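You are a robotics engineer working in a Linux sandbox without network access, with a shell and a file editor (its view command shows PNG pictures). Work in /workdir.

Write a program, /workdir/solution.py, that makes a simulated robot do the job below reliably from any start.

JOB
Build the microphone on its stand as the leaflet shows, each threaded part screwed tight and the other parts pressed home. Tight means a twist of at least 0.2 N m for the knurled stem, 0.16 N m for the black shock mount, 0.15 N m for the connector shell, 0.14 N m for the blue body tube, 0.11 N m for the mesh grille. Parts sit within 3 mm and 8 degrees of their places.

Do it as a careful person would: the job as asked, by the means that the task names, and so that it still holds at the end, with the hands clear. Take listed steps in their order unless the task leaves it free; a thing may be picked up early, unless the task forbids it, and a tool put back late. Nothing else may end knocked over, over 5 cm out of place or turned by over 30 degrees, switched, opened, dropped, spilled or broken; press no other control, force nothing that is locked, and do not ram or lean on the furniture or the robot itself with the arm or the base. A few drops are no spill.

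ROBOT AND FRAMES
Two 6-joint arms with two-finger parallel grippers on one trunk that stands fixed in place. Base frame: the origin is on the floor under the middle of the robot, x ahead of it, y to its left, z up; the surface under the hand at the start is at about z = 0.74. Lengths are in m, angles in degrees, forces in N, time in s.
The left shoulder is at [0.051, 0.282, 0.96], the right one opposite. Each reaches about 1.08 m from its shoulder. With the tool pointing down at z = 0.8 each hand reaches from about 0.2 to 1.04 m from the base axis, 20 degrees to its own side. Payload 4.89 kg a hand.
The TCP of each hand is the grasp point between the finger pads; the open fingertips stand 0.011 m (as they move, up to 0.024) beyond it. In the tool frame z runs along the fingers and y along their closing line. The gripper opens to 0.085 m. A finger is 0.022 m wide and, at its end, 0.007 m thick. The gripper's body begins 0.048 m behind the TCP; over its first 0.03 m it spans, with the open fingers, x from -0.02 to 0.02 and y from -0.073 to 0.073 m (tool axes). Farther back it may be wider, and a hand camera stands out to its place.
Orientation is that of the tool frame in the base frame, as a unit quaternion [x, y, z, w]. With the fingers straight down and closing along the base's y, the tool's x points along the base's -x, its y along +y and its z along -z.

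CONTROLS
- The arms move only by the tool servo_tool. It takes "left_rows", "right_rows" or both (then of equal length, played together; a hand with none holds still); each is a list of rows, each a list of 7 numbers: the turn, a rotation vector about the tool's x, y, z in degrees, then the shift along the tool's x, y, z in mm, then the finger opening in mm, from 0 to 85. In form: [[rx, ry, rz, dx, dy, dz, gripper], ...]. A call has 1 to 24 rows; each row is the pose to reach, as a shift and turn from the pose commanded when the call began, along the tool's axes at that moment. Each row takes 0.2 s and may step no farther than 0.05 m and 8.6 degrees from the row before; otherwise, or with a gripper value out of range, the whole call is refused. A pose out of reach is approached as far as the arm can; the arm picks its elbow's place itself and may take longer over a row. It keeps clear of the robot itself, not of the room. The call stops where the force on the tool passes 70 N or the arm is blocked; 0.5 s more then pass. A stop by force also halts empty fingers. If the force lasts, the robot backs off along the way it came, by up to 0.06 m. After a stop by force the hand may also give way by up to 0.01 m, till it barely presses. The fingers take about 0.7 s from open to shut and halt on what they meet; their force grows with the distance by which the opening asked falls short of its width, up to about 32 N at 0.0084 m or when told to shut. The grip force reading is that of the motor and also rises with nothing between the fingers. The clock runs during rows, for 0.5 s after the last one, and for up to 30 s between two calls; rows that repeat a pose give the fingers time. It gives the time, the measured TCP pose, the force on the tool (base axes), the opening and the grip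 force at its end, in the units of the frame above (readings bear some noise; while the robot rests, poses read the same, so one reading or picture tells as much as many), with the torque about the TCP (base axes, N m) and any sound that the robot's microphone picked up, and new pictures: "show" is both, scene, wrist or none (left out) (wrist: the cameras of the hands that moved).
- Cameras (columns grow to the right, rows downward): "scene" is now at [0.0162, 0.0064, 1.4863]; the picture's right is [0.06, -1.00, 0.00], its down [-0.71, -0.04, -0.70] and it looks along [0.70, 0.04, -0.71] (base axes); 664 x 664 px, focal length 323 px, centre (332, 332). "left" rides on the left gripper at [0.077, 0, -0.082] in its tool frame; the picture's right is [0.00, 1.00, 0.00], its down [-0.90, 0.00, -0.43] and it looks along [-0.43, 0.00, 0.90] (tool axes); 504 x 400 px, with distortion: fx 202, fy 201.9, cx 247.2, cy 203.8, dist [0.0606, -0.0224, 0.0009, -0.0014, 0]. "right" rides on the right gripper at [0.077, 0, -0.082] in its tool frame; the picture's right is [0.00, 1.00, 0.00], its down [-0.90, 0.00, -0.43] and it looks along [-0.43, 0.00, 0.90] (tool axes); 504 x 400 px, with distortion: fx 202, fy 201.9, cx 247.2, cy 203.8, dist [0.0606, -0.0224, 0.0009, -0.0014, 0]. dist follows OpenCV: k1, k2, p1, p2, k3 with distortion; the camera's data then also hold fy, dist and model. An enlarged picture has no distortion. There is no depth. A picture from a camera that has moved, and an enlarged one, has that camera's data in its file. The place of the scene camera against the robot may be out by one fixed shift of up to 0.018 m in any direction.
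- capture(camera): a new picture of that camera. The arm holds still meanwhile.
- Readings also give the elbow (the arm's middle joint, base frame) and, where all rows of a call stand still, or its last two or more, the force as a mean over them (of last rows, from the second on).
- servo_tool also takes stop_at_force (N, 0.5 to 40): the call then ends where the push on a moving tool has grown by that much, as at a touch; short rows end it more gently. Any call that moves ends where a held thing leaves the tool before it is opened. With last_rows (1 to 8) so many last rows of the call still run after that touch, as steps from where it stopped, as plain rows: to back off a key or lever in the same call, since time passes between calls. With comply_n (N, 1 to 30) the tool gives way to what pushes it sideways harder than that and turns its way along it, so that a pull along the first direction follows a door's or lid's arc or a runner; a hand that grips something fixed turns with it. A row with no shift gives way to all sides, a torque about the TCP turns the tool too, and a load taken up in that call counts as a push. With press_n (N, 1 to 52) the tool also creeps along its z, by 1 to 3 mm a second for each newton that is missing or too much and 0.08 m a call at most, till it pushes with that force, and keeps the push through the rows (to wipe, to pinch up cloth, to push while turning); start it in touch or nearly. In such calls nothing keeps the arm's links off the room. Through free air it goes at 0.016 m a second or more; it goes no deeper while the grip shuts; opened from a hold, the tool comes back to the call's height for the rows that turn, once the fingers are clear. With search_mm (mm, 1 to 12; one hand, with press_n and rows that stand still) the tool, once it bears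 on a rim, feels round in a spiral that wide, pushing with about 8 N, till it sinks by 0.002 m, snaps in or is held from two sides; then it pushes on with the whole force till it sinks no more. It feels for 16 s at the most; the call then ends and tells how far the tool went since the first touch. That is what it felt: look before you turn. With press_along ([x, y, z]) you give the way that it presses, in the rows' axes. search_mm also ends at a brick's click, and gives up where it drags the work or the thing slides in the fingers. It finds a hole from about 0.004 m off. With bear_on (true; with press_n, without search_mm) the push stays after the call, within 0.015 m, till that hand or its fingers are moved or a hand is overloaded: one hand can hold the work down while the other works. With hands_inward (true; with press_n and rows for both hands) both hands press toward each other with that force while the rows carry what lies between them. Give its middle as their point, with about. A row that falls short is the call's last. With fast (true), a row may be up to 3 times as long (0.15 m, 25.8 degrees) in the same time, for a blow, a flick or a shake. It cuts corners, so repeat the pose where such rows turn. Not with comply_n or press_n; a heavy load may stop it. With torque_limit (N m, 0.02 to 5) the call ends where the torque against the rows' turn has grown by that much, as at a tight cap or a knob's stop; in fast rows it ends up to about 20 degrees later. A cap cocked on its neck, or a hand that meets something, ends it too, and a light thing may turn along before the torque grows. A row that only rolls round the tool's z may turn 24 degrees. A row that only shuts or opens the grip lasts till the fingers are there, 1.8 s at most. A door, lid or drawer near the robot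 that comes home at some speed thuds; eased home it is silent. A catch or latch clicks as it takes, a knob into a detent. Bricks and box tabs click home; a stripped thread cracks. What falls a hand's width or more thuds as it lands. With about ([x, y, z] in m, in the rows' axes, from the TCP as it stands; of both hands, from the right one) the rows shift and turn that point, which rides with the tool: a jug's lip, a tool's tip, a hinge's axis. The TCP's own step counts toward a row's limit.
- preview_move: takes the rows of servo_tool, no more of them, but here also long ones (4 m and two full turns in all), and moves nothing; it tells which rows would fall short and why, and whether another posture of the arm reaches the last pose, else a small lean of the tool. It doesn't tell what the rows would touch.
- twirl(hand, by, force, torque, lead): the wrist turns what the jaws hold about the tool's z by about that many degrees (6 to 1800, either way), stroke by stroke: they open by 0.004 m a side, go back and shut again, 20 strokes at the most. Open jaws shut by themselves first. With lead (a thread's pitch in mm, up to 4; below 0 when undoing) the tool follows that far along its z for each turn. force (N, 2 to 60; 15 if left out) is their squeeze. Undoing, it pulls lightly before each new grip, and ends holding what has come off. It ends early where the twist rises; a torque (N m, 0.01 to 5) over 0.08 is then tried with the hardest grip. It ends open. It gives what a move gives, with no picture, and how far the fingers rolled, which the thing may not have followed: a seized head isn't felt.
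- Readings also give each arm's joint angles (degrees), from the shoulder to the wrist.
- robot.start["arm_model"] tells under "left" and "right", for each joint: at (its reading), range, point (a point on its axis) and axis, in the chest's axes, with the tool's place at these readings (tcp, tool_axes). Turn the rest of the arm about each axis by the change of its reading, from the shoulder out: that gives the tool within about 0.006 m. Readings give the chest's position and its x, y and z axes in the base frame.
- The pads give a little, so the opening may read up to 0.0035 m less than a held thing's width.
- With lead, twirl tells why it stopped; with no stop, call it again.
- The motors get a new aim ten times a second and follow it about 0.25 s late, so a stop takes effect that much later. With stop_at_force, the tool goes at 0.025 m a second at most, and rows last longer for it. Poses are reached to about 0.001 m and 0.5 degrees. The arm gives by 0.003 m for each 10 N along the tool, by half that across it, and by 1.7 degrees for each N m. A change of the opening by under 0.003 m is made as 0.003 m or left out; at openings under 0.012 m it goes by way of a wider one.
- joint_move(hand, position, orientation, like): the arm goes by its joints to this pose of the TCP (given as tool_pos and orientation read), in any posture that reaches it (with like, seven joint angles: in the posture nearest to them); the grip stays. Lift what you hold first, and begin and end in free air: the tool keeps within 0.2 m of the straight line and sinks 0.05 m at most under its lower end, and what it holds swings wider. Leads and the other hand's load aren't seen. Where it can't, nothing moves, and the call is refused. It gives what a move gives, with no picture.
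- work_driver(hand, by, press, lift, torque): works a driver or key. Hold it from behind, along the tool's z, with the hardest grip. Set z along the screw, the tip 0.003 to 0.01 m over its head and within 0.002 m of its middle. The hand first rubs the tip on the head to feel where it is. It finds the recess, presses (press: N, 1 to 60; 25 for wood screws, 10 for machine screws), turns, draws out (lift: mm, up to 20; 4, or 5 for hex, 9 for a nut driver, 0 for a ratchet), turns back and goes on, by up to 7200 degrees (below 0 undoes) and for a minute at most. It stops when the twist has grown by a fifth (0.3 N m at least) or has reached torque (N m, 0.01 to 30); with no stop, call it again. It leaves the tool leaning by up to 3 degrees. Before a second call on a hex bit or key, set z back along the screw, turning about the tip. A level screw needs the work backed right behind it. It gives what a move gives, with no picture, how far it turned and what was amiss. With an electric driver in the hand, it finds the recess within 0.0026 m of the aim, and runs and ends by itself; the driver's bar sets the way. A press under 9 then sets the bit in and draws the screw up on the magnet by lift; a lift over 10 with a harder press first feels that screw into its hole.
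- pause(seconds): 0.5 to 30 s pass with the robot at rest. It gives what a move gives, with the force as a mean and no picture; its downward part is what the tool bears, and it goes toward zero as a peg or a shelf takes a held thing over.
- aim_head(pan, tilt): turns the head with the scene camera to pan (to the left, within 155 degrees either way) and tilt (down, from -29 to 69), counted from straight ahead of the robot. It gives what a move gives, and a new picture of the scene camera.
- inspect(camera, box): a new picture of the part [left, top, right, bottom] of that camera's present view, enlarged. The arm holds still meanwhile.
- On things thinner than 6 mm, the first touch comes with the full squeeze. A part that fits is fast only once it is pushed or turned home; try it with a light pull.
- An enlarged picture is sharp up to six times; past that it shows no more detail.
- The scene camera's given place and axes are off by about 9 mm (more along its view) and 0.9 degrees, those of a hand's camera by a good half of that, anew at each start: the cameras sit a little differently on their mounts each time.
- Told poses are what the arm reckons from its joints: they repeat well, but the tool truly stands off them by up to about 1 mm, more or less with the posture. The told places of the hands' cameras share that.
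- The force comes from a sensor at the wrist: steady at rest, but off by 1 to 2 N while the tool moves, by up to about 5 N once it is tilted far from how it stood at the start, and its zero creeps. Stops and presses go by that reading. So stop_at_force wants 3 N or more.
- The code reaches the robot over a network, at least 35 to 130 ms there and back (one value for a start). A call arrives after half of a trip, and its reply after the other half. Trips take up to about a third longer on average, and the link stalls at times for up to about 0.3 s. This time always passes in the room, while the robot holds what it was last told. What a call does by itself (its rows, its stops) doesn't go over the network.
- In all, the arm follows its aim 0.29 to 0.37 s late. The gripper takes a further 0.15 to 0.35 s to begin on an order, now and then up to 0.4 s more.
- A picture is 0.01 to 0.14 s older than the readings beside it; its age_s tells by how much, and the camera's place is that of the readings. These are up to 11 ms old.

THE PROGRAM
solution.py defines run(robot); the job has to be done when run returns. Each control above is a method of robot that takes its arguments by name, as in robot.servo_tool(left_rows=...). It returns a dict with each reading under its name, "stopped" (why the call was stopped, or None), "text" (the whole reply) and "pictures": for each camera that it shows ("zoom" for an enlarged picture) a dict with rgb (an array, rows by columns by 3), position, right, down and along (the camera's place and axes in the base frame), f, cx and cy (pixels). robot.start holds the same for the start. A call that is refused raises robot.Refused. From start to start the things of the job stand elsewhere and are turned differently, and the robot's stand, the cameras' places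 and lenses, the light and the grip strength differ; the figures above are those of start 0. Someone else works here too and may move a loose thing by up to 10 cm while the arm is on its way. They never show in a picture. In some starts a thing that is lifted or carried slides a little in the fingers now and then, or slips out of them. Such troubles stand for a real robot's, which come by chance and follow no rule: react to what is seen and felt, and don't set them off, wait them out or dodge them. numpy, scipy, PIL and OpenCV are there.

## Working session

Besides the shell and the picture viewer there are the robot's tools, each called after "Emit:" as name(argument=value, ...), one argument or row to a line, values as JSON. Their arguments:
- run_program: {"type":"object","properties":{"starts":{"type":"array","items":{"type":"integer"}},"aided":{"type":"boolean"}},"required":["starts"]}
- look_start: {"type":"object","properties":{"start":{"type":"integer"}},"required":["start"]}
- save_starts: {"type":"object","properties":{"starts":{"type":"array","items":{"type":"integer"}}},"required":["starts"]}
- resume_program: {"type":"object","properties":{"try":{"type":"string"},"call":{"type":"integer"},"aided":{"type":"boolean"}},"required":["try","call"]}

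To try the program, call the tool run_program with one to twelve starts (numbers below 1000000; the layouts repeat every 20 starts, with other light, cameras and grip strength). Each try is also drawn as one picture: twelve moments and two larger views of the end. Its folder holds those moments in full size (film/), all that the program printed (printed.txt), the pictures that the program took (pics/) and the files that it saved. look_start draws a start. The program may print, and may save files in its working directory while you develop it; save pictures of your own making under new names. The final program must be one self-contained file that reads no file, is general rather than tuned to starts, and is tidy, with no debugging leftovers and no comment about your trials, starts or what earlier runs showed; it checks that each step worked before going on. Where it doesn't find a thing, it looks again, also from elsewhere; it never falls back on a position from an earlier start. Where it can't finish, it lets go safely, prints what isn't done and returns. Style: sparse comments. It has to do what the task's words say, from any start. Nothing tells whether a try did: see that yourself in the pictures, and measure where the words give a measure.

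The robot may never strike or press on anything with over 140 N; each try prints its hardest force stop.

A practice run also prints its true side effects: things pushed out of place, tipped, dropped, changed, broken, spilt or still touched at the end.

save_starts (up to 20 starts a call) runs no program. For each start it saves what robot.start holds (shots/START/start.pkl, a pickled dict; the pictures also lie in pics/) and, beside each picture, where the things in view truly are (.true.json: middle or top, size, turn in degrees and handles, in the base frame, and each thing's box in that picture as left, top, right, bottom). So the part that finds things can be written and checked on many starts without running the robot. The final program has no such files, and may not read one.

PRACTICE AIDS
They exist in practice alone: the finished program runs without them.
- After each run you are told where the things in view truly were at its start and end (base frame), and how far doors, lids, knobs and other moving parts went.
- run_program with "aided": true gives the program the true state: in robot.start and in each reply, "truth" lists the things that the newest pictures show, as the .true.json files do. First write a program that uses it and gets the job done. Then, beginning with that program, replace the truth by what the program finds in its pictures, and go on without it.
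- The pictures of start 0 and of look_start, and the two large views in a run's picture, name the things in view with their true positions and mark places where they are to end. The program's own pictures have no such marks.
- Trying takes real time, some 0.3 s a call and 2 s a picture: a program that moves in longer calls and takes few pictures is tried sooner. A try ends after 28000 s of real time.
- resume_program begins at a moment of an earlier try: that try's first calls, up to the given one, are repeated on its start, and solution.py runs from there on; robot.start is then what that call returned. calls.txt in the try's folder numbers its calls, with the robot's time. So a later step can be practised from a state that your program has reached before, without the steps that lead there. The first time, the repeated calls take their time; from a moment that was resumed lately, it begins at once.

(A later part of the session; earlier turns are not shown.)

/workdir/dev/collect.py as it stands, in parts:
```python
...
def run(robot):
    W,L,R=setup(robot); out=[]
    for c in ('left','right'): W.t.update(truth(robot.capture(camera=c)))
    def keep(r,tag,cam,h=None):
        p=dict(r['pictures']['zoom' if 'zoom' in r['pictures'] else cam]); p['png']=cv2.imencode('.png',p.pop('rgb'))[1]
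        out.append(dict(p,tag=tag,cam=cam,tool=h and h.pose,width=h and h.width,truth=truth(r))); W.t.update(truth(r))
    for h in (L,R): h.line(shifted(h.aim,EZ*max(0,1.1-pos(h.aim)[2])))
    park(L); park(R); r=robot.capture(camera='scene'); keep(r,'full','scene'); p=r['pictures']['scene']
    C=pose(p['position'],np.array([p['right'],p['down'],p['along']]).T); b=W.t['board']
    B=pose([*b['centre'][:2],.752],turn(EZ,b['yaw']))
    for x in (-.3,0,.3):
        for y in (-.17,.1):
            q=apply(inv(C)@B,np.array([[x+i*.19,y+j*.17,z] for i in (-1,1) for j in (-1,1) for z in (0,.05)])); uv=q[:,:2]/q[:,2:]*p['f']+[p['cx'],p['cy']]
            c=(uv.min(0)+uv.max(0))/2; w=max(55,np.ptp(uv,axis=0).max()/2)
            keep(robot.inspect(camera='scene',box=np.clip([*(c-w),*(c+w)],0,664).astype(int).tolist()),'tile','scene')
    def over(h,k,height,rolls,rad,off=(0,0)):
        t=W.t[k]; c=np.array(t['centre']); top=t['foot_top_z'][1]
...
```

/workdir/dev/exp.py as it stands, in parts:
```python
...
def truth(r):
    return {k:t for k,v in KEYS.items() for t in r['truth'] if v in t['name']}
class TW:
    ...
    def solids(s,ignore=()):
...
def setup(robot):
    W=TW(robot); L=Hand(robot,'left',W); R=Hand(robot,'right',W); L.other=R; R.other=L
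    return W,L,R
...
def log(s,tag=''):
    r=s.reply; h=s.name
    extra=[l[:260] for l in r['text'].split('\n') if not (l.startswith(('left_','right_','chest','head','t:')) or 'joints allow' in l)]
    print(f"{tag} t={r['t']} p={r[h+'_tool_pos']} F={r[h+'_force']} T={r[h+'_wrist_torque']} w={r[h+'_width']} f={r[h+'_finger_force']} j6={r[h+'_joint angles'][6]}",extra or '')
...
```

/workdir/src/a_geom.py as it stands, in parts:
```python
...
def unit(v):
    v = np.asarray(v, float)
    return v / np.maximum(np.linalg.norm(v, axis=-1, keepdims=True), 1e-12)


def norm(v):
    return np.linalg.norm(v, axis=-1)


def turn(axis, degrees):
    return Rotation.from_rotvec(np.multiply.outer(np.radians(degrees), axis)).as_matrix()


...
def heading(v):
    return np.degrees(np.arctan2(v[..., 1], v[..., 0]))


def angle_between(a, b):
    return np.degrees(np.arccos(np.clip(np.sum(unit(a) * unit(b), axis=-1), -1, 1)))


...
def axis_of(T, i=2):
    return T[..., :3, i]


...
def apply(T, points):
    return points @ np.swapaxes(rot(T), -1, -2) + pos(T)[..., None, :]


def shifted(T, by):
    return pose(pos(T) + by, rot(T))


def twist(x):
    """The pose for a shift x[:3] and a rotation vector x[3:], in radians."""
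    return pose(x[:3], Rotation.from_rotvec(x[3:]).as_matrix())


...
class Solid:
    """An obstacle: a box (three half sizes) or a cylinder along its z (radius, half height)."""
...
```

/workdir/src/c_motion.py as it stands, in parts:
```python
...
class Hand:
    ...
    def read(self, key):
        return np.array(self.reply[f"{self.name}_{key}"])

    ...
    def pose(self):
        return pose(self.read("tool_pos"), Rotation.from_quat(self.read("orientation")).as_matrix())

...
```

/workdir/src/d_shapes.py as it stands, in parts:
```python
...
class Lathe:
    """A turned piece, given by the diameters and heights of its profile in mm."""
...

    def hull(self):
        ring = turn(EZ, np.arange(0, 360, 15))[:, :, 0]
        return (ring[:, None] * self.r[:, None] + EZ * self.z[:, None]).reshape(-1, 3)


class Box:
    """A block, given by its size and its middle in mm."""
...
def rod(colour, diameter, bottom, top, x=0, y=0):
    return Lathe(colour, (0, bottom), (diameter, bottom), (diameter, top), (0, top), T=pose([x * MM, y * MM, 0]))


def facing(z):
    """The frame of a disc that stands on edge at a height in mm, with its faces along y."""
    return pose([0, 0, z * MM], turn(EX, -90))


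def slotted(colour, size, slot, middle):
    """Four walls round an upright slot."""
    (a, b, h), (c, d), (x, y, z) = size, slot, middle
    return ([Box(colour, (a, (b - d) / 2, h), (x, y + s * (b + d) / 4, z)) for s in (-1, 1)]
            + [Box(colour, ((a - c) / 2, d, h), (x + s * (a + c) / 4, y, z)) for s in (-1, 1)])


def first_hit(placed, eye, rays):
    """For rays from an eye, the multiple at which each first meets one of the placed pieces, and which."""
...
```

```bash
cd /workdir; cat > src/e_parts.py <<'E'
from d_shapes import *
# ---------------------------------------------------------------- the things of the job

TABLE = 0.74
BOARD = TABLE + 0.012
BOARD_HALF = np.array([0.4, 0.265])
HOLDER = np.array([300, -190])
SOCKET = 62
LEAFLET = pose([0, 0.141, 0.134], turn(EX, -30))

# Mean and spread of red over blue, green over both, and brightness, as logarithms against the board's mat.
COLOURS = {
    "mat": ((0, 0, -0.05), (0.14, 0.05, 0.3)), "wood": ((0.7, 0.02, 0), (0.2, 0.05, 0.35)),
    "black": ((-0.08, 0.08, -1.5), (0.22, 0.12, 0.5)), "dark": ((0, 0.14, -1.0), (0.22, 0.07, 0.45)),
    "steel": ((0.1, 0.05, -0.5), (0.33, 0.07, 0.45)), "cream": ((0.45, 0, 0.3), (0.22, 0.06, 0.4)),
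    "gold": ((1.25, 0.29, -0.8), (0.45, 0.11, 0.5)), "copper": ((1.55, 0.06, -0.6), (0.5, 0.08, 0.45)),
    "red": ((1.5, -0.5, -0.7), (0.4, 0.12, 0.5)), "green": ((-0.1, 0.7, -0.7), (0.3, 0.22, 0.4)),
    "blue": ((-1.1, 0.06, -0.9), (0.3, 0.12, 0.35)),
}

PIECES = {
    "bench": [Box("mat", (794, 524, 1), (0, 0, -0.5)), Box("cream", (421, 3, 297), T=LEAFLET),
              Box("black", (24, 14, 15), (*HOLDER, 7.5)), rod("wood", 9, 0, 11, -270, -164),
              rod("wood", 6, 0, 10, 150, -15), rod("wood", 4, 0, 10, 142, -185), rod("wood", 4, 0, 10, 158, -185)],
    "foot": [Lathe("dark", (0, 0), (164, 0), (164, 15), (154, 21), (0, 21)), rod("steel", 8.7, 21, 41),
             *slotted("dark", (24, 16, 15.2), (15, 6.6), (0, -SOCKET, 28.6))],
    "damper": [Lathe("red", (11.2, 0), (42, 0), (42, 9.2), (11.2, 9.2), (11.2, 0))],
    "stem": [rod("steel", 26, 0, 28), rod("steel", 9.5, 28, 38)],
    "mount": [Lathe("black", (0, 12), (55, 12), (55, 30.4), (49.5, 30.4), (49.5, 14.4), (0, 14.4)),
              Lathe("steel", (79, 10.5), (90.5, 10.5)), rod("black", 24, 0, 12)],
    "shell": [Lathe("steel", (0, 0), (48, 0), (48, 26.7), (45.7, 27.9), (0, 27.9)),
              Lathe("gold", (40.2, 27.9), (38.2, 35), (6, 35), (6, 42.8), (0, 42.8))],
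    "transformer": [rod("copper", 34, 0, 15.4), *(rod("gold", 4, 15.4, 24.5, x) for x in (-8, 8))],
    "circuit board": [Box("dark", (28, 11, 10), (0, 0, 5)), Box("green", (30, 2, 39), (0, 0, 29.5)),
                      *(Box("red", (8.5, 3.5, 11), (7 * s, 2.75 * s, 17)) for s in (-1, 1)),
                      *(Box("dark", (9, 1.5, 8), (-6 * s, 1.75 * s, 17)) for s in (-1, 1))],
    "tube": [Lathe("blue", (41, 79), (41, 0), (47.8, 0), (47.8, 79), (43.7, 79)),
             Lathe("gold", (43.7, 79), (43.7, 86.8), (41, 86.8), (41, 79))],
    "deck": [Lathe("cream", (0, 0), (40.3, 0), (40.3, 6), (44, 6), (44, 8.2), (22, 8.2), (22, 19.2), (0, 19.2)),
             rod("gold", 5.8, 19.2, 27)],
    "capsule": [rod("black", 14, 0, 11), Lathe("gold", (0, -4.5), (32, -4.5), (32, 4.5), (0, 4.5), T=facing(26)),
                *(Lathe("cream", (21.5, y), (26.5, y), T=facing(26)) for y in (-4.8, 4.8))],
    "grille": [Lathe("steel", (0, 70), (46, 70), (46, 0), (50.5, 0), (50.5, 13.6), (50.2, 71.5), (0, 71.5))],
    "pop screen": [Box("steel", (14, 5, 14), (0, 0, 7)), Box("black", (21, 12, 14), (0, 0, 21)), rod("black", 9.5, 28, 162),
                   Lathe("black", (76, -5.8), (87.5, -5.8), (87.5, 5.8), (76, 5.8), (76, -5.8), T=facing(204)),
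                   Lathe("black", (0, 0), (76, 0), T=facing(204))],
}

# Lines that help to tell a part, but are too dense to measure by.
MARKS = {"grille": [Lathe("steel", (50.4, z)) for z in np.arange(17, 70, 6.8)]}

# The angles from upright at which a part can rest, the likeliest first.
STANCES = {
    "foot": (0,), "damper": (0, 90), "stem": (90, 0), "mount": (0, 180), "shell": (0, 90, 151),
    "transformer": (0, 90, 149), "circuit board": (92, 0), "tube": (90, 0, 180), "deck": (0, 134),
    "capsule": (95, 0), "grille": (90, 0, 180), "pop screen": (90,),
}
E
python3 - <<'E'
s=open('/workdir/src/d_shapes.py').read()
s=s.replace('''    def hull(self):
        ring = turn''','''    def solids(self):
        rims = [(self.r[i:i + 2].max(), *self.z[i:i + 2]) for i in np.flatnonzero(np.diff(self.z) > 0)]
        return [Solid(pose([0, 0, (low + high) / 2]), [r, (high - low) / 2])
                for r, low, high in rims or [(self.r.max(), self.z[0] - MM, self.z[0] + MM)]]

    def hull(self):
        ring = turn''')
s=s.replace('''    def hull(self):
        return self.middle''','''    def solids(self):
        return [Solid(pose(self.middle), self.half)]

    def hull(self):
        return self.middle''')
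open('/workdir/src/d_shapes.py','w').write(s)
E
cat > src/f_vision.py <<'E'
from e_parts import *
# ---------------------------------------------------------------- seeing

BINS = 8
JITTER = (0.05, 0.05, 0.1, 0.01, 0.01, 0.02)


class Thing:
    """The pieces of a rigid thing, and its pose where that is known."""

    def __init__(self, name):
        self.name, self.T = name, None
        self.pieces, self.marks, self.solids = [], MARKS.get(name, []), []
        self.round = all(isinstance(p, Lathe) and np.allclose(p.T, np.eye(4)) for p in PIECES[name])
        self.add(name, np.eye(4))

    def add(self, name, T):
        self.pieces += [(piece, T @ piece.T) for piece in PIECES[name]]
        self.solids += [solid.at(T @ piece.T) for piece in PIECES[name] for solid in piece.solids()]
        self.hull = np.vstack([apply(P, piece.hull()) for piece, P in self.pieces])
        self.middle = (self.hull.min(axis=0) + self.hull.max(axis=0)) / 2
        self.reach = norm(self.hull - self.middle).max()

    def placed(self, T=None):
        T = self.T if T is None else T
        return [(piece, T @ P) for piece, P in self.pieces]

    def centre(self, T=None):
        return apply(self.T if T is None else T, self.middle[None])[..., 0, :]

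    @property
    def tilt(self):
        return angle_between(axis_of(self.T), EZ)

    def resting(self, tilt, yaws):
        """Poses that rest on the level z = 0, with the thing's middle over the origin."""
        R = turn(EZ, np.asarray(yaws, float)) @ turn(EX, tilt)
        return pose(-(R @ self.middle) * [1, 1, 0] - EZ * (self.hull @ R[0, 2]).min(), R)

    def stances(self, tilts, step):
        spans = [360 if 0 < tilt < 180 or self.name == "foot" else 1 if self.round else 180 for tilt in tilts]
        return np.concatenate([self.resting(tilt, np.arange(0, span, step)) for tilt, span in zip(tilts, spans)])


class Eye:
    """A camera, with the pose by which it truly sits off its given place, and how it sees the mat's colour."""

    def __init__(self, name):
        self.name, self.fix, self.mat = name, np.eye(4), None


class View:
    """An undistorted picture, and the pieces of the robot that stand in it."""

    def __init__(self, picture, eye, blockers=()):
        axes = np.column_stack([picture[key] for key in ("right", "down", "along")])
        self.told = pose(picture["position"], Rotation.from_matrix(axes).as_matrix())
        self.eye, self.blockers, self.jitter = eye, list(blockers), np.eye(4)
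        self.f, self.c = picture["f"], np.array([picture["cx"], picture["cy"]]) - 0.5
        self.rgb = cv2.GaussianBlur(np.asarray(picture["rgb"], np.float32), (0, 0), 1.1)
        self.size = np.array(self.rgb.shape[1::-1])
        self.slopes = [cv2.Scharr(image, -1, *way, scale=1 / 32) for image in
                       (self.rgb, cv2.GaussianBlur(self.rgb, (0, 0), 3.5)) for way in ((1, 0), (0, 1))]
        self.noise = max(np.median(norm(self.slopes[0][::3, ::3])), 0.25)
        self.mat, self._lines, self._maps = eye.mat, None, {}

    @property
    def T(self):
        return self.told @ self.eye.fix @ self.jitter

    def project(self, points):
        T = self.T
        q = (points - pos(T)) @ rot(T)
        return q[..., :2] / np.maximum(q[..., 2:], 1e-6) * self.f + self.c

    def rays(self, uv):
        return np.append((uv - self.c) / self.f, np.ones_like(uv[..., :1]), axis=-1) @ rot(self.T).T

    def shows(self, points, margin=3):
        uv = self.project(points)
        return np.all((uv > margin) & (uv < self.size - 1 - margin), axis=-1)

    def sees(self, points, others):
        eye = pos(self.T)
        return self.shows(points) & (first_hit(self.blockers + others, eye, points - eye)[0] > 1)

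    def pixel(self, point):
        """The width that a pixel covers at a point."""
        return max((point - pos(self.T)) @ axis_of(self.T), 0.02) / self.f

    def edges(self, thing, T, spacing, others=(), marks=()):
        """The thing's edge points that nothing hides, and their normals in the picture."""
        eye, placed = pos(self.T), thing.placed(T)
        sources = placed + [(mark, T) for mark in marks]
        found = [piece.edges((eye - pos(P)) @ rot(P), spacing) for piece, P in sources]
        points = np.vstack([apply(P, e[:, :3]) for e, (_, P) in zip(found, sources)])
        ways = np.vstack([e[:, 3:] @ rot(P).T for e, (_, P) in zip(found, sources)])
        along = (self.project(points + ways * 1e-4) - self.project(points)) * 1e4
        rays = points - eye
        seen = first_hit(placed + list(others), eye, rays)[0] > 1 - 0.4 * MM / norm(rays)
        seen &= norm(along) * norm(rays) / self.f > 0.3
        return points[seen], unit(along[seen])[:, ::-1] * [1, -1]

    def surface(self, thing, T, count=9):
        """Points spread over the side of the thing that faces the camera, and the index of each one's colour."""
        uv, placed = self.project(apply(T, thing.hull)), thing.placed(T)
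        s = (np.arange(count) + 0.5) / count
        rays = self.rays(uv.min(axis=0) + np.ptp(uv, axis=0) * np.stack(np.meshgrid(s, s), -1).reshape(-1, 2))
        t, which = first_hit(placed, pos(self.T), rays)
        colours = np.array([list(COLOURS).index(piece.colour) for piece, _ in placed])
        return pos(self.T) + rays[which >= 0] * t[which >= 0, None], colours[which[which >= 0]]

    def sharpness(self, slopes, nx, ny):
        """The slope along a direction, and from 0 to 1 how much sharper it is than shading and noise."""
        def size(i, x, y):
            g = slopes[i] * x + slopes[i + 1] * y
            return np.sqrt(np.einsum("...i,...i", g, g))
        across = size(0, nx, ny)
        sharp = np.maximum(across - 0.7 * size(0, -ny, nx) - size(2, nx, ny) - 0.7 * self.noise, 0)
        return across, sharp / (sharp + 1.5 * self.noise)

    def maps(self, cell):
        """Evidence for an edge in each direction, and for each colour, in cells of so many pixels."""
        if self._lines is None:
            angles = np.arange(BINS, dtype=np.float32) * np.float32(np.pi / BINS)
            self._lines = [self.sharpness(self.slopes, np.cos(a), np.sin(a))[1] for a in angles]
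        if cell not in self._maps:
            maps = [cv2.dilate(m, np.ones((cell | 1,) * 2))[::cell, ::cell] - 0.25 for m in self._lines]
            if self.mat is not None:
                r, g, b = np.moveaxis(np.log((self.rgb[::cell, ::cell] + 8) / (self.mat + 8)), -1, 0)
                shade = np.dstack([r - b, g - (r + b) / 2, (r + g + b) / 3])
                cost = np.array([np.sum(((shade - mean) / spread) ** 2 + 2 * np.log(spread), -1)
                                 for mean, spread in COLOURS.values()])
                maps += list(np.exp((cost.min(axis=0) - cost) / 4) - 0.5)
            maps = self._maps[cell] = np.array(maps, np.float32)
            maps[:, [0, -1]] = maps[:, :, [0, -1]] = 0
        return self._maps[cell]

    def lookup(self, cell, layers, points, shifts):
        """The mean of the maps at the points, for each shift along the camera's axes."""
        maps, T = self.maps(cell), self.T
        q = ((points - pos(T)) @ rot(T)).astype(np.float32)
        scale = np.float32(self.f / cell) / np.maximum(q[:, 2] + shifts[:, 2:], np.float32(0.01))
        u, v = (np.clip((q[:, i] + shifts[:, i:i + 1]) * scale + np.float32(self.c[i] / cell + 0.5),
                        0, maps.shape[2 - i] - 1).astype(np.int32) for i in (0, 1))
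        index = (layers.astype(np.int32) * maps.shape[1] + v) * maps.shape[2] + u
        return maps.take(index).sum(axis=1) / max(len(points), 1)

    def evidence(self, thing, T, cell, shifts=np.zeros((1, 3), np.float32), others=(), grain=9):
        """How much the picture speaks for the thing at a pose: 0 is nothing, 1 is very much."""
        points, normals = self.edges(thing, T, thing.reach / grain, others, thing.marks)
        score = self.lookup(cell, np.round(heading(normals) * BINS / 180).astype(int) % BINS, points, shifts)
        if self.mat is not None:
            points, colours = self.surface(thing, T, grain)
            seen = first_hit(others, pos(self.T), points - pos(self.T))[0] > 1
            score += 0.7 * self.lookup(cell, BINS + colours[seen], points[seen], shifts)
        return score

    def peaks(self, uv, normals, span):
        """Offsets and weights of the edges that cross each normal within a span of pixels."""
        d = np.arange(-span - 1, span + 2)
        line = uv[:, None] + normals[:, None] * d[:, None]
        lines = [(line + normals[:, None, ::-1] * [side, -side]).astype(np.float32) for side in (-2, 0, 2)]
        slopes = [sum(cv2.remap(slope, at, None, cv2.INTER_LINEAR) for at in lines) / 3 for slope in self.slopes]
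        across, sharp = self.sharpness(slopes, normals[:, 0, None, None], normals[:, 1, None, None])
        a, b, c = across[:, :-2], across[:, 1:-1], across[:, 2:]
        offsets = d[1:-1] + np.clip((c - a) / np.maximum(4 * b - 2 * a - 2 * c, 1e-6), -0.5, 0.5)
        return offsets, sharp[:, 1:-1] * (b > a) * (b >= c)


def grid(half_x, half_y, step):
    x, y = (np.arange(-round(half / step), round(half / step) + 1) * step for half in (half_x, half_y))
    return np.stack(np.meshgrid(x, y, [0.0]), axis=-1).reshape(-1, 3)


def rate(view, thing, starts, places, step, others=(), grain=9):
    """The evidence for the thing in each start pose, shifted to each place."""
    scores = np.zeros((len(starts), len(places)), np.float32)
    centres = places + thing.centre(starts).mean(axis=0)
    shown = np.flatnonzero(view.shows(centres))
    if len(shown):
        width = 0.4 * norm(centres[shown].mean(axis=0) - pos(view.T))
        patches = np.round((centres[shown] - centres[shown].mean(axis=0))[:, :2] / width)
        for patch in np.unique(patches, axis=0):
            members = shown[np.all(patches == patch, axis=1)]
            middle = places[members].mean(axis=0)
            cell = max(1, round(step / view.pixel(centres[members].mean(axis=0))))
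            shifts = ((places[members] - middle) @ rot(view.T)).astype(np.float32)
            for i, start in enumerate(starts):
                scores[i, members] = view.evidence(thing, shifted(start, middle), cell, shifts, others, grain)
    return scores


def search(views, thing, starts, places, step, others=(), grain=12):
    """Puts the thing at the start pose and place with the most evidence in all views."""
    scores = sum(rate(view, thing, starts, places, step, view.blockers + list(others), grain) for view in views)
    i, j = np.unravel_index(scores.argmax(), scores.shape)
    thing.T = shifted(starts[i], places[j])
    return scores[i, j] / len(views)


def fit(views, thing, play, span=2 * MM, others=(), eye_play=None, frame=np.eye(3)):
    """Moves a thing, and with eye_play the camera too, until its edges lie on those of the pictures.

    play gives the expected shifts (mm) and turns (degrees) along the axes of frame.
    Returns how well the edges match in each view, from 0 to 1."""
    sigma = np.concatenate([play, eye_play or [1e-4] * 6] + [JITTER] * len(views))
    sigma *= np.tile(np.repeat([MM, np.pi / 180], 3), len(views) + 2)
    total, start, fix = np.zeros(len(sigma)), thing.T, views[0].eye.fix
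    about = pose(thing.centre(), frame)
    for reach in (span, span / 2, 0, 0):
        rows = []
        for i, view in enumerate(views):
            px = view.pixel(thing.centre())
            points, normals = view.edges(thing, thing.T, max(5 * px, thing.reach / 45), view.blockers + list(others))
            inside = view.shows(points, 5)
            points, normals = points[inside], normals[inside]
            q = (points - pos(view.T)) @ rot(view.T)
            m = np.column_stack([normals, -np.sum(normals * q[:, :2], 1) / q[:, 2]]) * view.f / q[:, 2:]
            push = m @ rot(view.T).T
            J = np.zeros((len(points), len(sigma)))
            J[:, :6] = np.hstack([push @ frame, np.cross(points - pos(about), push) @ frame])
            J[:, 6:12] = J[:, 12 + 6 * i:18 + 6 * i] = -np.hstack([m, np.cross(q, m)])
            rows.append((view, points, normals, J, max(reach / px, 3)))
        counts = np.array([len(row[1]) for row in rows])
        if counts.min() < 10:
            match = np.zeros(counts.sum())
            break
        widest = int(max(row[4] for row in rows) + 1)
        offsets, weights = map(np.vstack, zip(*(v.peaks(v.project(p), n, widest) for v, p, n, _, _ in rows)))
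        J = np.vstack([row[3] for row in rows]) * sigma
        spread = np.repeat([row[4] / 2 for row in rows], counts)[:, None]
        x = np.zeros(len(sigma))
        for shrink in np.geomspace(1, 0.55, 8):
            near = weights * np.exp(-0.5 * ((offsets - (J @ x)[:, None]) / (spread * shrink)) ** 2)
            share = near / (near.sum(axis=1, keepdims=True) + 0.25) / 4
            x = np.linalg.solve(J.T @ (J * share.sum(axis=1)[:, None]) + np.eye(len(x)),
                                J.T @ np.sum(share * offsets, axis=1) - total)
        match = (weights * np.exp(-0.5 * ((offsets - (J @ x)[:, None]) / 1.5) ** 2)).max(axis=1)
        total += x
        step = total * sigma
        thing.T = about @ twist(step[:6]) @ inv(about) @ start
        if eye_play:
            views[0].eye.fix = fix @ twist(step[6:12])
        for i, view in enumerate(views):
            view.jitter = twist(step[12 + 6 * i:18 + 6 * i])
    for view in views:
        view.jitter = np.eye(4)
    return np.array([part.sum() / max(len(part), 10) for part in np.split(match, np.cumsum(counts)[:-1])])
E
sed -i 's/^class Model.*//' dev/vt.py
cat > dev/tiles.py <<'E'
import sys,os; sys.path.insert(0,'/workdir/dev')
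from exp import *
def run(robot):
    W,L,R=setup(robot); out=[]
    for h in (L,R): h.line(shifted(h.aim,EZ*.05)); h.line(pose([.38,.36*h.side,1.3],DOWN),.04)
    def keep(r,tag):
        p=dict(r['pictures']['zoom' if 'zoom' in r['pictures'] else 'scene']); p['png']=cv2.imencode('.png',p.pop('rgb'))[1]
        out.append(dict(p,tag=tag,cam='scene',truth=truth(r))); W.t.update(truth(r))
    r=robot.capture(camera='scene'); keep(r,'full'); p=r['pictures']['scene']
    C=pose(p['position'],np.array([p['right'],p['down'],p['along']]).T); b=W.t['board']
    B=pose([*b['centre'][:2],.752],turn(EZ,b['yaw']))
    for x in (-.3,0,.3):
        for y in (-.17,.1):
            q=apply(inv(C)@B,np.array([[x+i*.2,y+j*.17,z] for i in (-1,1) for j in (-1,1) for z in (0,.05)])); uv=q[:,:2]/q[:,2:]*p['f']+[p['cx'],p['cy']]
            c=(uv.min(0)+uv.max(0))/2; w=max(55,np.ptp(uv,axis=0).max()/2)
            keep(robot.inspect(camera='scene',box=np.clip([*(c-w),*(c+w)],0,664).astype(int).tolist()),'tile')
    pickle.dump((out,W.t),open(f"/workdir/data/{os.getcwd().split('start')[-1]}.pkl",'wb'))
E
cat > solution.py <<'E'
import sys; sys.path.insert(0,'/workdir/dev')
from tiles import run
E
```

```text
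(no output)
```

Emit:
run_program(
  starts=[201,203,204,205,206,208,209,211,214,217],
  aided=true,
)

```text
start 201: the program ran to its end; ended at 8 s after 11 calls; force stops 0; side effects: none; picture: runs/038_start201/film.png
truly, at the start (base frame, m): heavy round stand foot middle [0.514, 0.001, 0.772], turned -91.0 degrees; red rubber damper middle [0.383, 0.159, 0.757], turned 59.0 degrees; knurled stem middle [0.393, 0.068, 0.765], turned 131.0 degrees; black shock mount middle [0.514, 0.351, 0.767], turned 179.0 degrees; connector shell middle [0.501, 0.183, 0.774], turned 55.0 degrees; copper output transformer middle [0.633, 0.281, 0.764], turned 23.0 degrees; green circuit board middle [0.374, -0.352, 0.757], turned -49.0 degrees; blue body tube middle [0.584, -0.376, 0.776], turned -126.0 degrees; cream capsule deck middle [0.526, -0.126, 0.766], turned 107.0 degrees; gold microphone capsule middle [0.511, -0.278, 0.758], turned 51.0 degrees; mesh grille middle [0.492, -0.35, 0.777], turned -40.0 degrees; pop screen middle [0.427, -0.313, 0.878], turned -92.0 degrees; microphone work board middle [0.625, -0.018, 0.754], turned -92.0 degrees; microphone leaflet middle [0.787, -0.022, 0.885], turned -92.0 degrees
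truly, at the end (base frame, m): heavy round stand foot middle [0.514, 0.001, 0.772], turned -91.0 degrees; red rubber damper middle [0.383, 0.159, 0.757], turned 59.0 degrees; knurled stem middle [0.393, 0.068, 0.765], turned 131.0 degrees; black shock mount middle [0.514, 0.351, 0.767], turned 179.0 degrees; connector shell middle [0.501, 0.183, 0.774], turned 55.0 degrees; copper output transformer middle [0.633, 0.281, 0.764], turned 23.0 degrees; green circuit board middle [0.374, -0.352, 0.757], turned -49.0 degrees; blue body tube middle [0.584, -0.376, 0.776], turned -126.0 degrees; cream capsule deck middle [0.526, -0.126, 0.766], turned 107.0 degrees; gold microphone capsule middle [0.511, -0.278, 0.758], turned 51.0 degrees; mesh grille middle [0.492, -0.35, 0.777], turned -40.0 degrees; pop screen middle [0.427, -0.313, 0.878], turned -92.0 degrees

start 203: the program ran to its end; ended at 9 s after 11 calls; force stops 0; side effects: none; picture: runs/038_start203/film.png
truly, at the start (base frame, m): heavy round stand foot middle [0.51, 0.07, 0.772], turned -9.0 degrees; red rubber damper middle [0.702, 0.1, 0.757], turned -114.0 degrees; knurled stem middle [0.484, 0.395, 0.765], turned -157.0 degrees; black shock mount middle [0.601, 0.417, 0.767], turned -14.0 degrees; connector shell middle [0.665, 0.251, 0.774], turned -80.0 degrees; copper output transformer middle [0.578, 0.214, 0.764], turned 18.0 degrees; green circuit board middle [0.428, -0.075, 0.75], turned 46.0 degrees; blue body tube middle [0.596, -0.235, 0.776], turned 116.0 degrees; cream capsule deck middle [0.642, -0.17, 0.766], turned 164.0 degrees; gold microphone capsule middle [0.455, -0.171, 0.758], turned -5.0 degrees; mesh grille middle [0.733, -0.29, 0.777],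 turned 180.0 degrees; pop screen middle [0.513, -0.252, 0.878], turned -90.0 degrees; microphone leaflet middle [0.864, 0.05, 0.885], turned -90.0 degrees; microphone work board middle [0.702, 0.049, 0.754], turned -90.0 degrees
truly, at the end (base frame, m): heavy round stand foot middle [0.51, 0.07, 0.772], turned -9.0 degrees; red rubber damper middle [0.702, 0.1, 0.757], turned -114.0 degrees; knurled stem middle [0.484, 0.395, 0.765], turned -157.0 degrees; black shock mount middle [0.601, 0.417, 0.767], turned -14.0 degrees; connector shell middle [0.665, 0.251, 0.774], turned -80.0 degrees; copper output transformer middle [0.578, 0.214, 0.764], turned 18.0 degrees; green circuit board middle [0.428, -0.075, 0.75], turned 46.0 degrees; blue body tube middle [0.596, -0.235, 0.776], turned 116.0 degrees; cream capsule deck middle [0.642, -0.17, 0.766], turned 164.0 degrees; gold microphone capsule middle [0.455, -0.171, 0.758], turned -5.0 degrees; mesh grille middle [0.733, -0.29, 0.777], turned 180.0 degrees; pop screen middle [0.513, -0.252, 0.878], turned -90.0 degrees

start 204: the program ran to its end; ended at 9 s after 11 calls; force stops 0; side effects: none; picture: runs/038_start204/film.png
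truly, at the start (base frame, m): heavy round stand foot middle [0.782, -0.023, 0.772], turned -89.0 degrees; red rubber damper middle [0.831, 0.134, 0.757], turned -150.0 degrees; knurled stem middle [0.835, 0.313, 0.765], turned 15.0 degrees; black shock mount middle [0.691, 0.321, 0.767], turned 73.0 degrees; connector shell middle [0.603, 0.158, 0.774], turned -5.0 degrees; copper output transformer middle [0.742, 0.216, 0.764], turned -151.0 degrees; green circuit board middle [0.606, -0.345, 0.757], turned -116.0 degrees; blue body tube middle [0.902, -0.309, 0.776], turned -51.0 degrees; cream capsule deck middle [0.611, -0.153, 0.766], turned 7.0 degrees; gold microphone capsule middle [0.8, -0.19, 0.758], turned 178.0 degrees; mesh grille middle [0.79, -0.299, 0.777], turned 168.0 degrees; pop screen middle [0.67, -0.324, 0.878], turned -89.0 degrees; microphone work board middle [0.857, -0.022, 0.754], turned -89.0 degrees
truly, at the end (base frame, m): heavy round stand foot middle [0.782, -0.023, 0.772], turned -89.0 degrees; red rubber damper middle [0.831, 0.134, 0.757], turned -150.0 degrees; knurled stem middle [0.835, 0.313, 0.765], turned 15.0 degrees; black shock mount middle [0.691, 0.321, 0.767], turned 73.0 degrees; connector shell middle [0.603, 0.158, 0.774], turned -5.0 degrees; copper output transformer middle [0.742, 0.216, 0.764], turned -151.0 degrees; green circuit board middle [0.606, -0.345, 0.757], turned -116.0 degrees; blue body tube middle [0.902, -0.309, 0.776], turned -51.0 degrees; cream capsule deck middle [0.611, -0.153, 0.766], turned 7.0 degrees; gold microphone capsule middle [0.8, -0.19, 0.758], turned 178.0 degrees; mesh grille middle [0.79, -0.299, 0.777], turned 168.0 degrees; pop screen middle [0.67, -0.324, 0.878],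 turned -89.0 degrees

start 205: the program ran to its end; ended at 9 s after 11 calls; force stops 0; side effects: none; picture: runs/038_start205/film.png
truly, at the start (base frame, m): heavy round stand foot middle [0.493, 0.03, 0.772], turned -92.0 degrees; red rubber damper middle [0.313, -0.053, 0.757], turned 176.0 degrees; knurled stem middle [0.498, 0.142, 0.765], turned -106.0 degrees; black shock mount middle [0.448, 0.38, 0.767], turned 16.0 degrees; connector shell middle [0.593, 0.261, 0.774], turned 148.0 degrees; copper output transformer middle [0.339, 0.042, 0.764], turned 67.0 degrees; green circuit board middle [0.48, -0.348, 0.757], turned -136.0 degrees; blue body tube middle [0.559, -0.282, 0.776], turned -13.0 degrees; cream capsule deck middle [0.321, -0.178, 0.766], turned -156.0 degrees; gold microphone capsule middle [0.487, -0.107, 0.758], turned 126.0 degrees; mesh grille middle [0.307, -0.258, 0.777], turned 117.0 degrees; pop screen middle [0.369, -0.267, 0.878], turned -92.0 degrees; microphone leaflet middle [0.729, 0.023, 0.885], turned -92.0 degrees; microphone work board middle [0.568, 0.028, 0.754], turned -92.0 degrees
truly, at the end (base frame, m): heavy round stand foot middle [0.493, 0.03, 0.772], turned -92.0 degrees; red rubber damper middle [0.313, -0.053, 0.757], turned 176.0 degrees; knurled stem middle [0.498, 0.142, 0.765], turned -106.0 degrees; black shock mount middle [0.448, 0.38, 0.767], turned 16.0 degrees; connector shell middle [0.593, 0.261, 0.774], turned 148.0 degrees; copper output transformer middle [0.339, 0.042, 0.764], turned 67.0 degrees; green circuit board middle [0.48, -0.348, 0.757], turned -136.0 degrees; blue body tube middle [0.559, -0.282, 0.776], turned -13.0 degrees; cream capsule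 deck middle [0.321, -0.178, 0.766], turned -156.0 degrees; gold microphone capsule middle [0.487, -0.107, 0.758], turned 126.0 degrees; mesh grille middle [0.307, -0.258, 0.777], turned 117.0 degrees; pop screen middle [0.369, -0.267, 0.878], turned -92.0 degrees

start 206: the program ran to its end; ended at 9 s after 11 calls; force stops 0; side effects: none; picture: runs/038_start206/film.png
truly, at the start (base frame, m): heavy round stand foot middle [0.535, -0.11, 0.772], turned -91.0 degrees; red rubber damper middle [0.355, -0.042, 0.757], turned -47.0 degrees; knurled stem middle [0.406, -0.153, 0.765], turned -15.0 degrees; black shock mount middle [0.556, 0.249, 0.767], turned -153.0 degrees; connector shell middle [0.56, 0.101, 0.774], turned 109.0 degrees; copper output transformer middle [0.652, 0.168, 0.764], turned 79.0 degrees; green circuit board middle [0.646, -0.273, 0.757], turned 80.0 degrees; blue body tube middle [0.363, -0.364, 0.776], turned -20.0 degrees; cream capsule deck middle [0.503, -0.446, 0.766], turned 56.0 degrees; gold microphone capsule middle [0.562, -0.318, 0.758], turned 17.0 degrees; mesh grille middle [0.459, -0.293, 0.777], turned 62.0 degrees; pop screen middle [0.415, -0.408, 0.878], turned -91.0 degrees; microphone leaflet middle [0.772, -0.115, 0.885], turned -91.0 degrees; microphone work board middle [0.61, -0.112, 0.754], turned -91.0 degrees
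truly, at the end (base frame, m): heavy round stand foot middle [0.535, -0.11, 0.772], turned -91.0 degrees; red rubber damper middle [0.355, -0.042, 0.757], turned -47.0 degrees; knurled stem middle [0.406, -0.153, 0.765], turned -15.0 degrees; black shock mount middle [0.556, 0.249, 0.767], turned -153.0 degrees; connector shell middle [0.56, 0.101, 0.774], turned 109.0 degrees; copper output transformer middle [0.652, 0.168, 0.764], turned 79.0 degrees; green circuit board middle [0.646, -0.273, 0.757], turned 80.0 degrees; blue body tube middle [0.363, -0.364, 0.776], turned -20.0 degrees; cream capsule deck middle [0.503, -0.446, 0.766], turned 56.0 degrees; gold microphone capsule middle [0.562, -0.318, 0.758], turned 17.0 degrees; mesh grille middle [0.459, -0.293, 0.777], turned 62.0 degrees; pop screen middle [0.415, -0.408, 0.878], turned -91.0 degrees

start 208: the program ran to its end; ended at 9 s after 11 calls; force stops 0; side effects: none; picture: runs/038_start208/film.png
truly, at the start (base frame, m): heavy round stand foot middle [0.394, -0.16, 0.772], turned 72.0 degrees; red rubber damper middle [0.505, 0.17, 0.757], turned -179.0 degrees; knurled stem middle [0.553, -0.149, 0.765], turned 128.0 degrees; black shock mount middle [0.375, 0.19, 0.767], turned 71.0 degrees; connector shell middle [0.359, 0.006, 0.774], turned 94.0 degrees; copper output transformer middle [0.55, 0.119, 0.764], turned -179.0 degrees; green circuit board middle [0.462, -0.297, 0.757], turned -152.0 degrees; blue body tube middle [0.574, -0.498, 0.776], turned -167.0 degrees; cream capsule deck middle [0.335, -0.384, 0.766], turned 143.0 degrees; gold microphone capsule middle [0.602, -0.407, 0.758], turned -20.0 degrees; mesh grille middle [0.523, -0.422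, 0.777], turned -152.0 degrees; pop screen middle [0.354, -0.472, 0.878], turned -87.0 degrees; microphone leaflet middle [0.69, -0.154, 0.885], turned -87.0 degrees; microphone work board middle [0.528, -0.162, 0.754], turned -87.0 degrees
truly, at the end (base frame, m): heavy round stand foot middle [0.394, -0.16, 0.772], turned 72.0 degrees; red rubber damper middle [0.505, 0.17, 0.757], turned -179.0 degrees; knurled stem middle [0.553, -0.149, 0.765], turned 128.0 degrees; black shock mount middle [0.375, 0.19, 0.767], turned 71.0 degrees; connector shell middle [0.359, 0.006, 0.774], turned 94.0 degrees; copper output transformer middle [0.55, 0.119, 0.764], turned -179.0 degrees; green circuit board middle [0.462, -0.297, 0.757], turned -152.0 degrees; blue body tube middle [0.574, -0.498, 0.776], turned -167.0 degrees; cream capsule deck middle [0.335, -0.384, 0.766], turned 143.0 degrees; gold microphone capsule middle [0.602, -0.407, 0.758], turned -20.0 degrees; mesh grille middle [0.523, -0.422, 0.777], turned -152.0 degrees; pop screen middle [0.354, -0.472, 0.878], turned -87.0 degrees

start 209: the program ran to its end; ended at 9 s after 11 calls; force stops 0; side effects: none; picture: runs/038_start209/film.png
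truly, at the start (base frame, m): heavy round stand foot middle [0.623, 0.04, 0.772], turned -90.0 degrees; red rubber damper middle [0.661, 0.375, 0.757], turned 102.0 degrees; knurled stem middle [0.453, 0.341, 0.765], turned 165.0 degrees; black shock mount middle [0.505, 0.251, 0.767], turned -74.0 degrees; connector shell middle [0.457, 0.141, 0.774], turned -76.0 degrees; copper output transformer middle [0.756, 0.299, 0.764], turned -141.0 degrees; green circuit board middle [0.585, -0.333, 0.757], turned -25.0 degrees; blue body tube middle [0.711, -0.282, 0.776], turned 50.0 degrees; cream capsule deck middle [0.457, -0.274, 0.766], turned 87.0 degrees; gold microphone capsule middle [0.474, -0.334, 0.758], turned -173.0 degrees; mesh grille middle [0.57, -0.186, 0.777], turned 126.0 degrees; pop screen middle [0.508, -0.26, 0.878], turned -90.0 degrees; microphone leaflet middle [0.86, 0.04, 0.885], turned -90.0 degrees; microphone work board middle [0.698, 0.04, 0.754], turned -90.0 degrees
truly, at the end (base frame, m): heavy round stand foot middle [0.623, 0.04, 0.772], turned -90.0 degrees; red rubber damper middle [0.661, 0.375, 0.757], turned 102.0 degrees; knurled stem middle [0.453, 0.341, 0.765], turned 165.0 degrees; black shock mount middle [0.505, 0.251, 0.767], turned -74.0 degrees; connector shell middle [0.457, 0.141, 0.774], turned -76.0 degrees; copper output transformer middle [0.756, 0.299, 0.764], turned -141.0 degrees; green circuit board middle [0.585, -0.333, 0.757], turned -25.0 degrees; blue body tube middle [0.711, -0.282, 0.776], turned 50.0 degrees; cream capsule deck middle [0.457, -0.274, 0.766], turned 87.0 degrees; gold microphone capsule middle [0.474, -0.334, 0.758], turned -173.0 degrees; mesh grille middle [0.57, -0.186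, 0.777], turned 126.0 degrees; pop screen middle [0.508, -0.26, 0.878], turned -90.0 degrees

start 211: the program ran to its end; ended at 8 s after 11 calls; force stops 0; side effects: none; picture: runs/038_start211/film.png
truly, at the start (base frame, m): heavy round stand foot middle [0.491, -0.135, 0.772], turned 94.0 degrees; red rubber damper middle [0.381, 0.028, 0.757], turned -153.0 degrees; knurled stem middle [0.354, -0.24, 0.765], turned 157.0 degrees; black shock mount middle [0.394, 0.203, 0.767], turned 48.0 degrees; connector shell middle [0.345, -0.051, 0.774], turned -135.0 degrees; copper output transformer middle [0.509, 0.169, 0.764], turned -177.0 degrees; green circuit board middle [0.486, -0.29, 0.757], turned 42.0 degrees; blue body tube middle [0.604, -0.423, 0.776], turned -178.0 degrees; cream capsule deck middle [0.464, -0.537, 0.766], turned -141.0 degrees; gold microphone capsule middle [0.289, -0.271, 0.758], turned -14.0 degrees; mesh grille middle [0.452, -0.378, 0.777], turned -98.0 degrees; pop screen middle [0.358, -0.46, 0.878], turned -90.0 degrees; microphone leaflet middle [0.71, -0.16, 0.885], turned -90.0 degrees; microphone work board middle [0.548, -0.16, 0.754], turned -90.0 degrees
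truly, at the end (base frame, m): heavy round stand foot middle [0.491, -0.135, 0.772], turned 94.0 degrees; red rubber damper middle [0.381, 0.028, 0.757], turned -153.0 degrees; knurled stem middle [0.354, -0.24, 0.765], turned 157.0 degrees; black shock mount middle [0.394, 0.203, 0.767], turned 48.0 degrees; connector shell middle [0.345, -0.051, 0.774], turned -135.0 degrees; copper output transformer middle [0.509, 0.169, 0.764], turned -177.0 degrees; green circuit board middle [0.486, -0.29, 0.757], turned 42.0 degrees; blue body tube middle [0.604, -0.423, 0.776], turned -178.0 degrees; cream capsule deck middle [0.464, -0.537, 0.766], turned -141.0 degrees; gold microphone capsule middle [0.289, -0.271, 0.758], turned -14.0 degrees; mesh grille middle [0.452, -0.378, 0.777], turned -98.0 degrees; pop screen middle [0.358, -0.46, 0.878], turned -90.0 degrees

start 214: the program ran to its end; ended at 8 s after 11 calls; force stops 0; side effects: none; picture: runs/038_start214/film.png
truly, at the start (base frame, m): heavy round stand foot middle [0.489, -0.12, 0.772], turned 95.0 degrees; red rubber damper middle [0.423, 0.011, 0.757], turned 147.0 degrees; knurled stem middle [0.59, 0.085, 0.765], turned -175.0 degrees; black shock mount middle [0.465, 0.147, 0.767], turned 150.0 degrees; connector shell middle [0.652, 0.052, 0.774], turned 85.0 degrees; copper output transformer middle [0.701, 0.211, 0.764], turned -24.0 degrees; green circuit board middle [0.712, -0.272, 0.757], turned 76.0 degrees; blue body tube middle [0.588, -0.349, 0.776], turned -103.0 degrees; cream capsule deck middle [0.525, -0.272, 0.766], turned 75.0 degrees; gold microphone capsule middle [0.619, -0.441, 0.758], turned -102.0 degrees; mesh grille middle [0.431, -0.33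, 0.777], turned 43.0 degrees; pop screen middle [0.486, -0.407, 0.878], turned -90.0 degrees; microphone work board middle [0.676, -0.107, 0.754], turned -90.0 degrees; microphone leaflet middle [0.838, -0.107, 0.885], turned -90.0 degrees
truly, at the end (base frame, m): heavy round stand foot middle [0.489, -0.12, 0.772], turned 95.0 degrees; red rubber damper middle [0.423, 0.011, 0.757], turned 147.0 degrees; knurled stem middle [0.59, 0.085, 0.765], turned -175.0 degrees; black shock mount middle [0.465, 0.147, 0.767], turned 150.0 degrees; connector shell middle [0.652, 0.052, 0.774], turned 85.0 degrees; copper output transformer middle [0.701, 0.211, 0.764], turned -24.0 degrees; green circuit board middle [0.712, -0.272, 0.757], turned 76.0 degrees; blue body tube middle [0.588, -0.349, 0.776], turned -103.0 degrees; cream capsule deck middle [0.525, -0.272, 0.766], turned 75.0 degrees; gold microphone capsule middle [0.619, -0.441, 0.758], turned -102.0 degrees; mesh grille middle [0.431, -0.33, 0.777], turned 43.0 degrees; pop screen middle [0.486, -0.407, 0.878], turned -90.0 degrees

start 217: the program ran to its end; ended at 9 s after 11 calls; force stops 0; side effects: none; picture: runs/038_start217/film.png
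truly, at the start (base frame, m): heavy round stand foot middle [0.361, -0.115, 0.772], turned -179.0 degrees; red rubber damper middle [0.326, 0.037, 0.757], turned -35.0 degrees; knurled stem middle [0.479, 0.127, 0.765], turned 163.0 degrees; black shock mount middle [0.323, 0.191, 0.767], turned 167.0 degrees; connector shell middle [0.563, 0.162, 0.774], turned -114.0 degrees; copper output transformer middle [0.507, 0.27, 0.764], turned -83.0 degrees; green circuit board middle [0.589, -0.279, 0.757], turned 24.0 degrees; blue body tube middle [0.315, -0.322, 0.776], turned -124.0 degrees; cream capsule deck middle [0.549, -0.388, 0.766], turned -177.0 degrees; gold microphone capsule middle [0.342, -0.413, 0.758], turned 91.0 degrees; mesh grille middle [0.434, -0.316, 0.777], turned 173.0 degrees; pop screen middle [0.369, -0.364, 0.878], turned -90.0 degrees; microphone leaflet middle [0.72, -0.063, 0.885], turned -90.0 degrees; microphone work board middle [0.558, -0.063, 0.754], turned -90.0 degrees
truly, at the end (base frame, m): heavy round stand foot middle [0.361, -0.115, 0.772], turned -179.0 degrees; red rubber damper middle [0.326, 0.037, 0.757], turned -35.0 degrees; knurled stem middle [0.479, 0.127, 0.765], turned 163.0 degrees; black shock mount middle [0.323, 0.191, 0.767], turned 167.0 degrees; connector shell middle [0.563, 0.162, 0.774], turned -114.0 degrees; copper output transformer middle [0.507, 0.27, 0.764], turned -83.0 degrees; green circuit board middle [0.589, -0.279, 0.757], turned 24.0 degrees; blue body tube middle [0.315, -0.322, 0.776], turned -124.0 degrees; cream capsule deck middle [0.549, -0.388, 0.766], turned -177.0 degrees; gold microphone capsule middle [0.342, -0.413, 0.758], turned 91.0 degrees; mesh grille middle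 [0.434, -0.316, 0.777], turned 173.0 degrees; pop screen middle [0.369, -0.364, 0.878], turned -90.0 degrees
```

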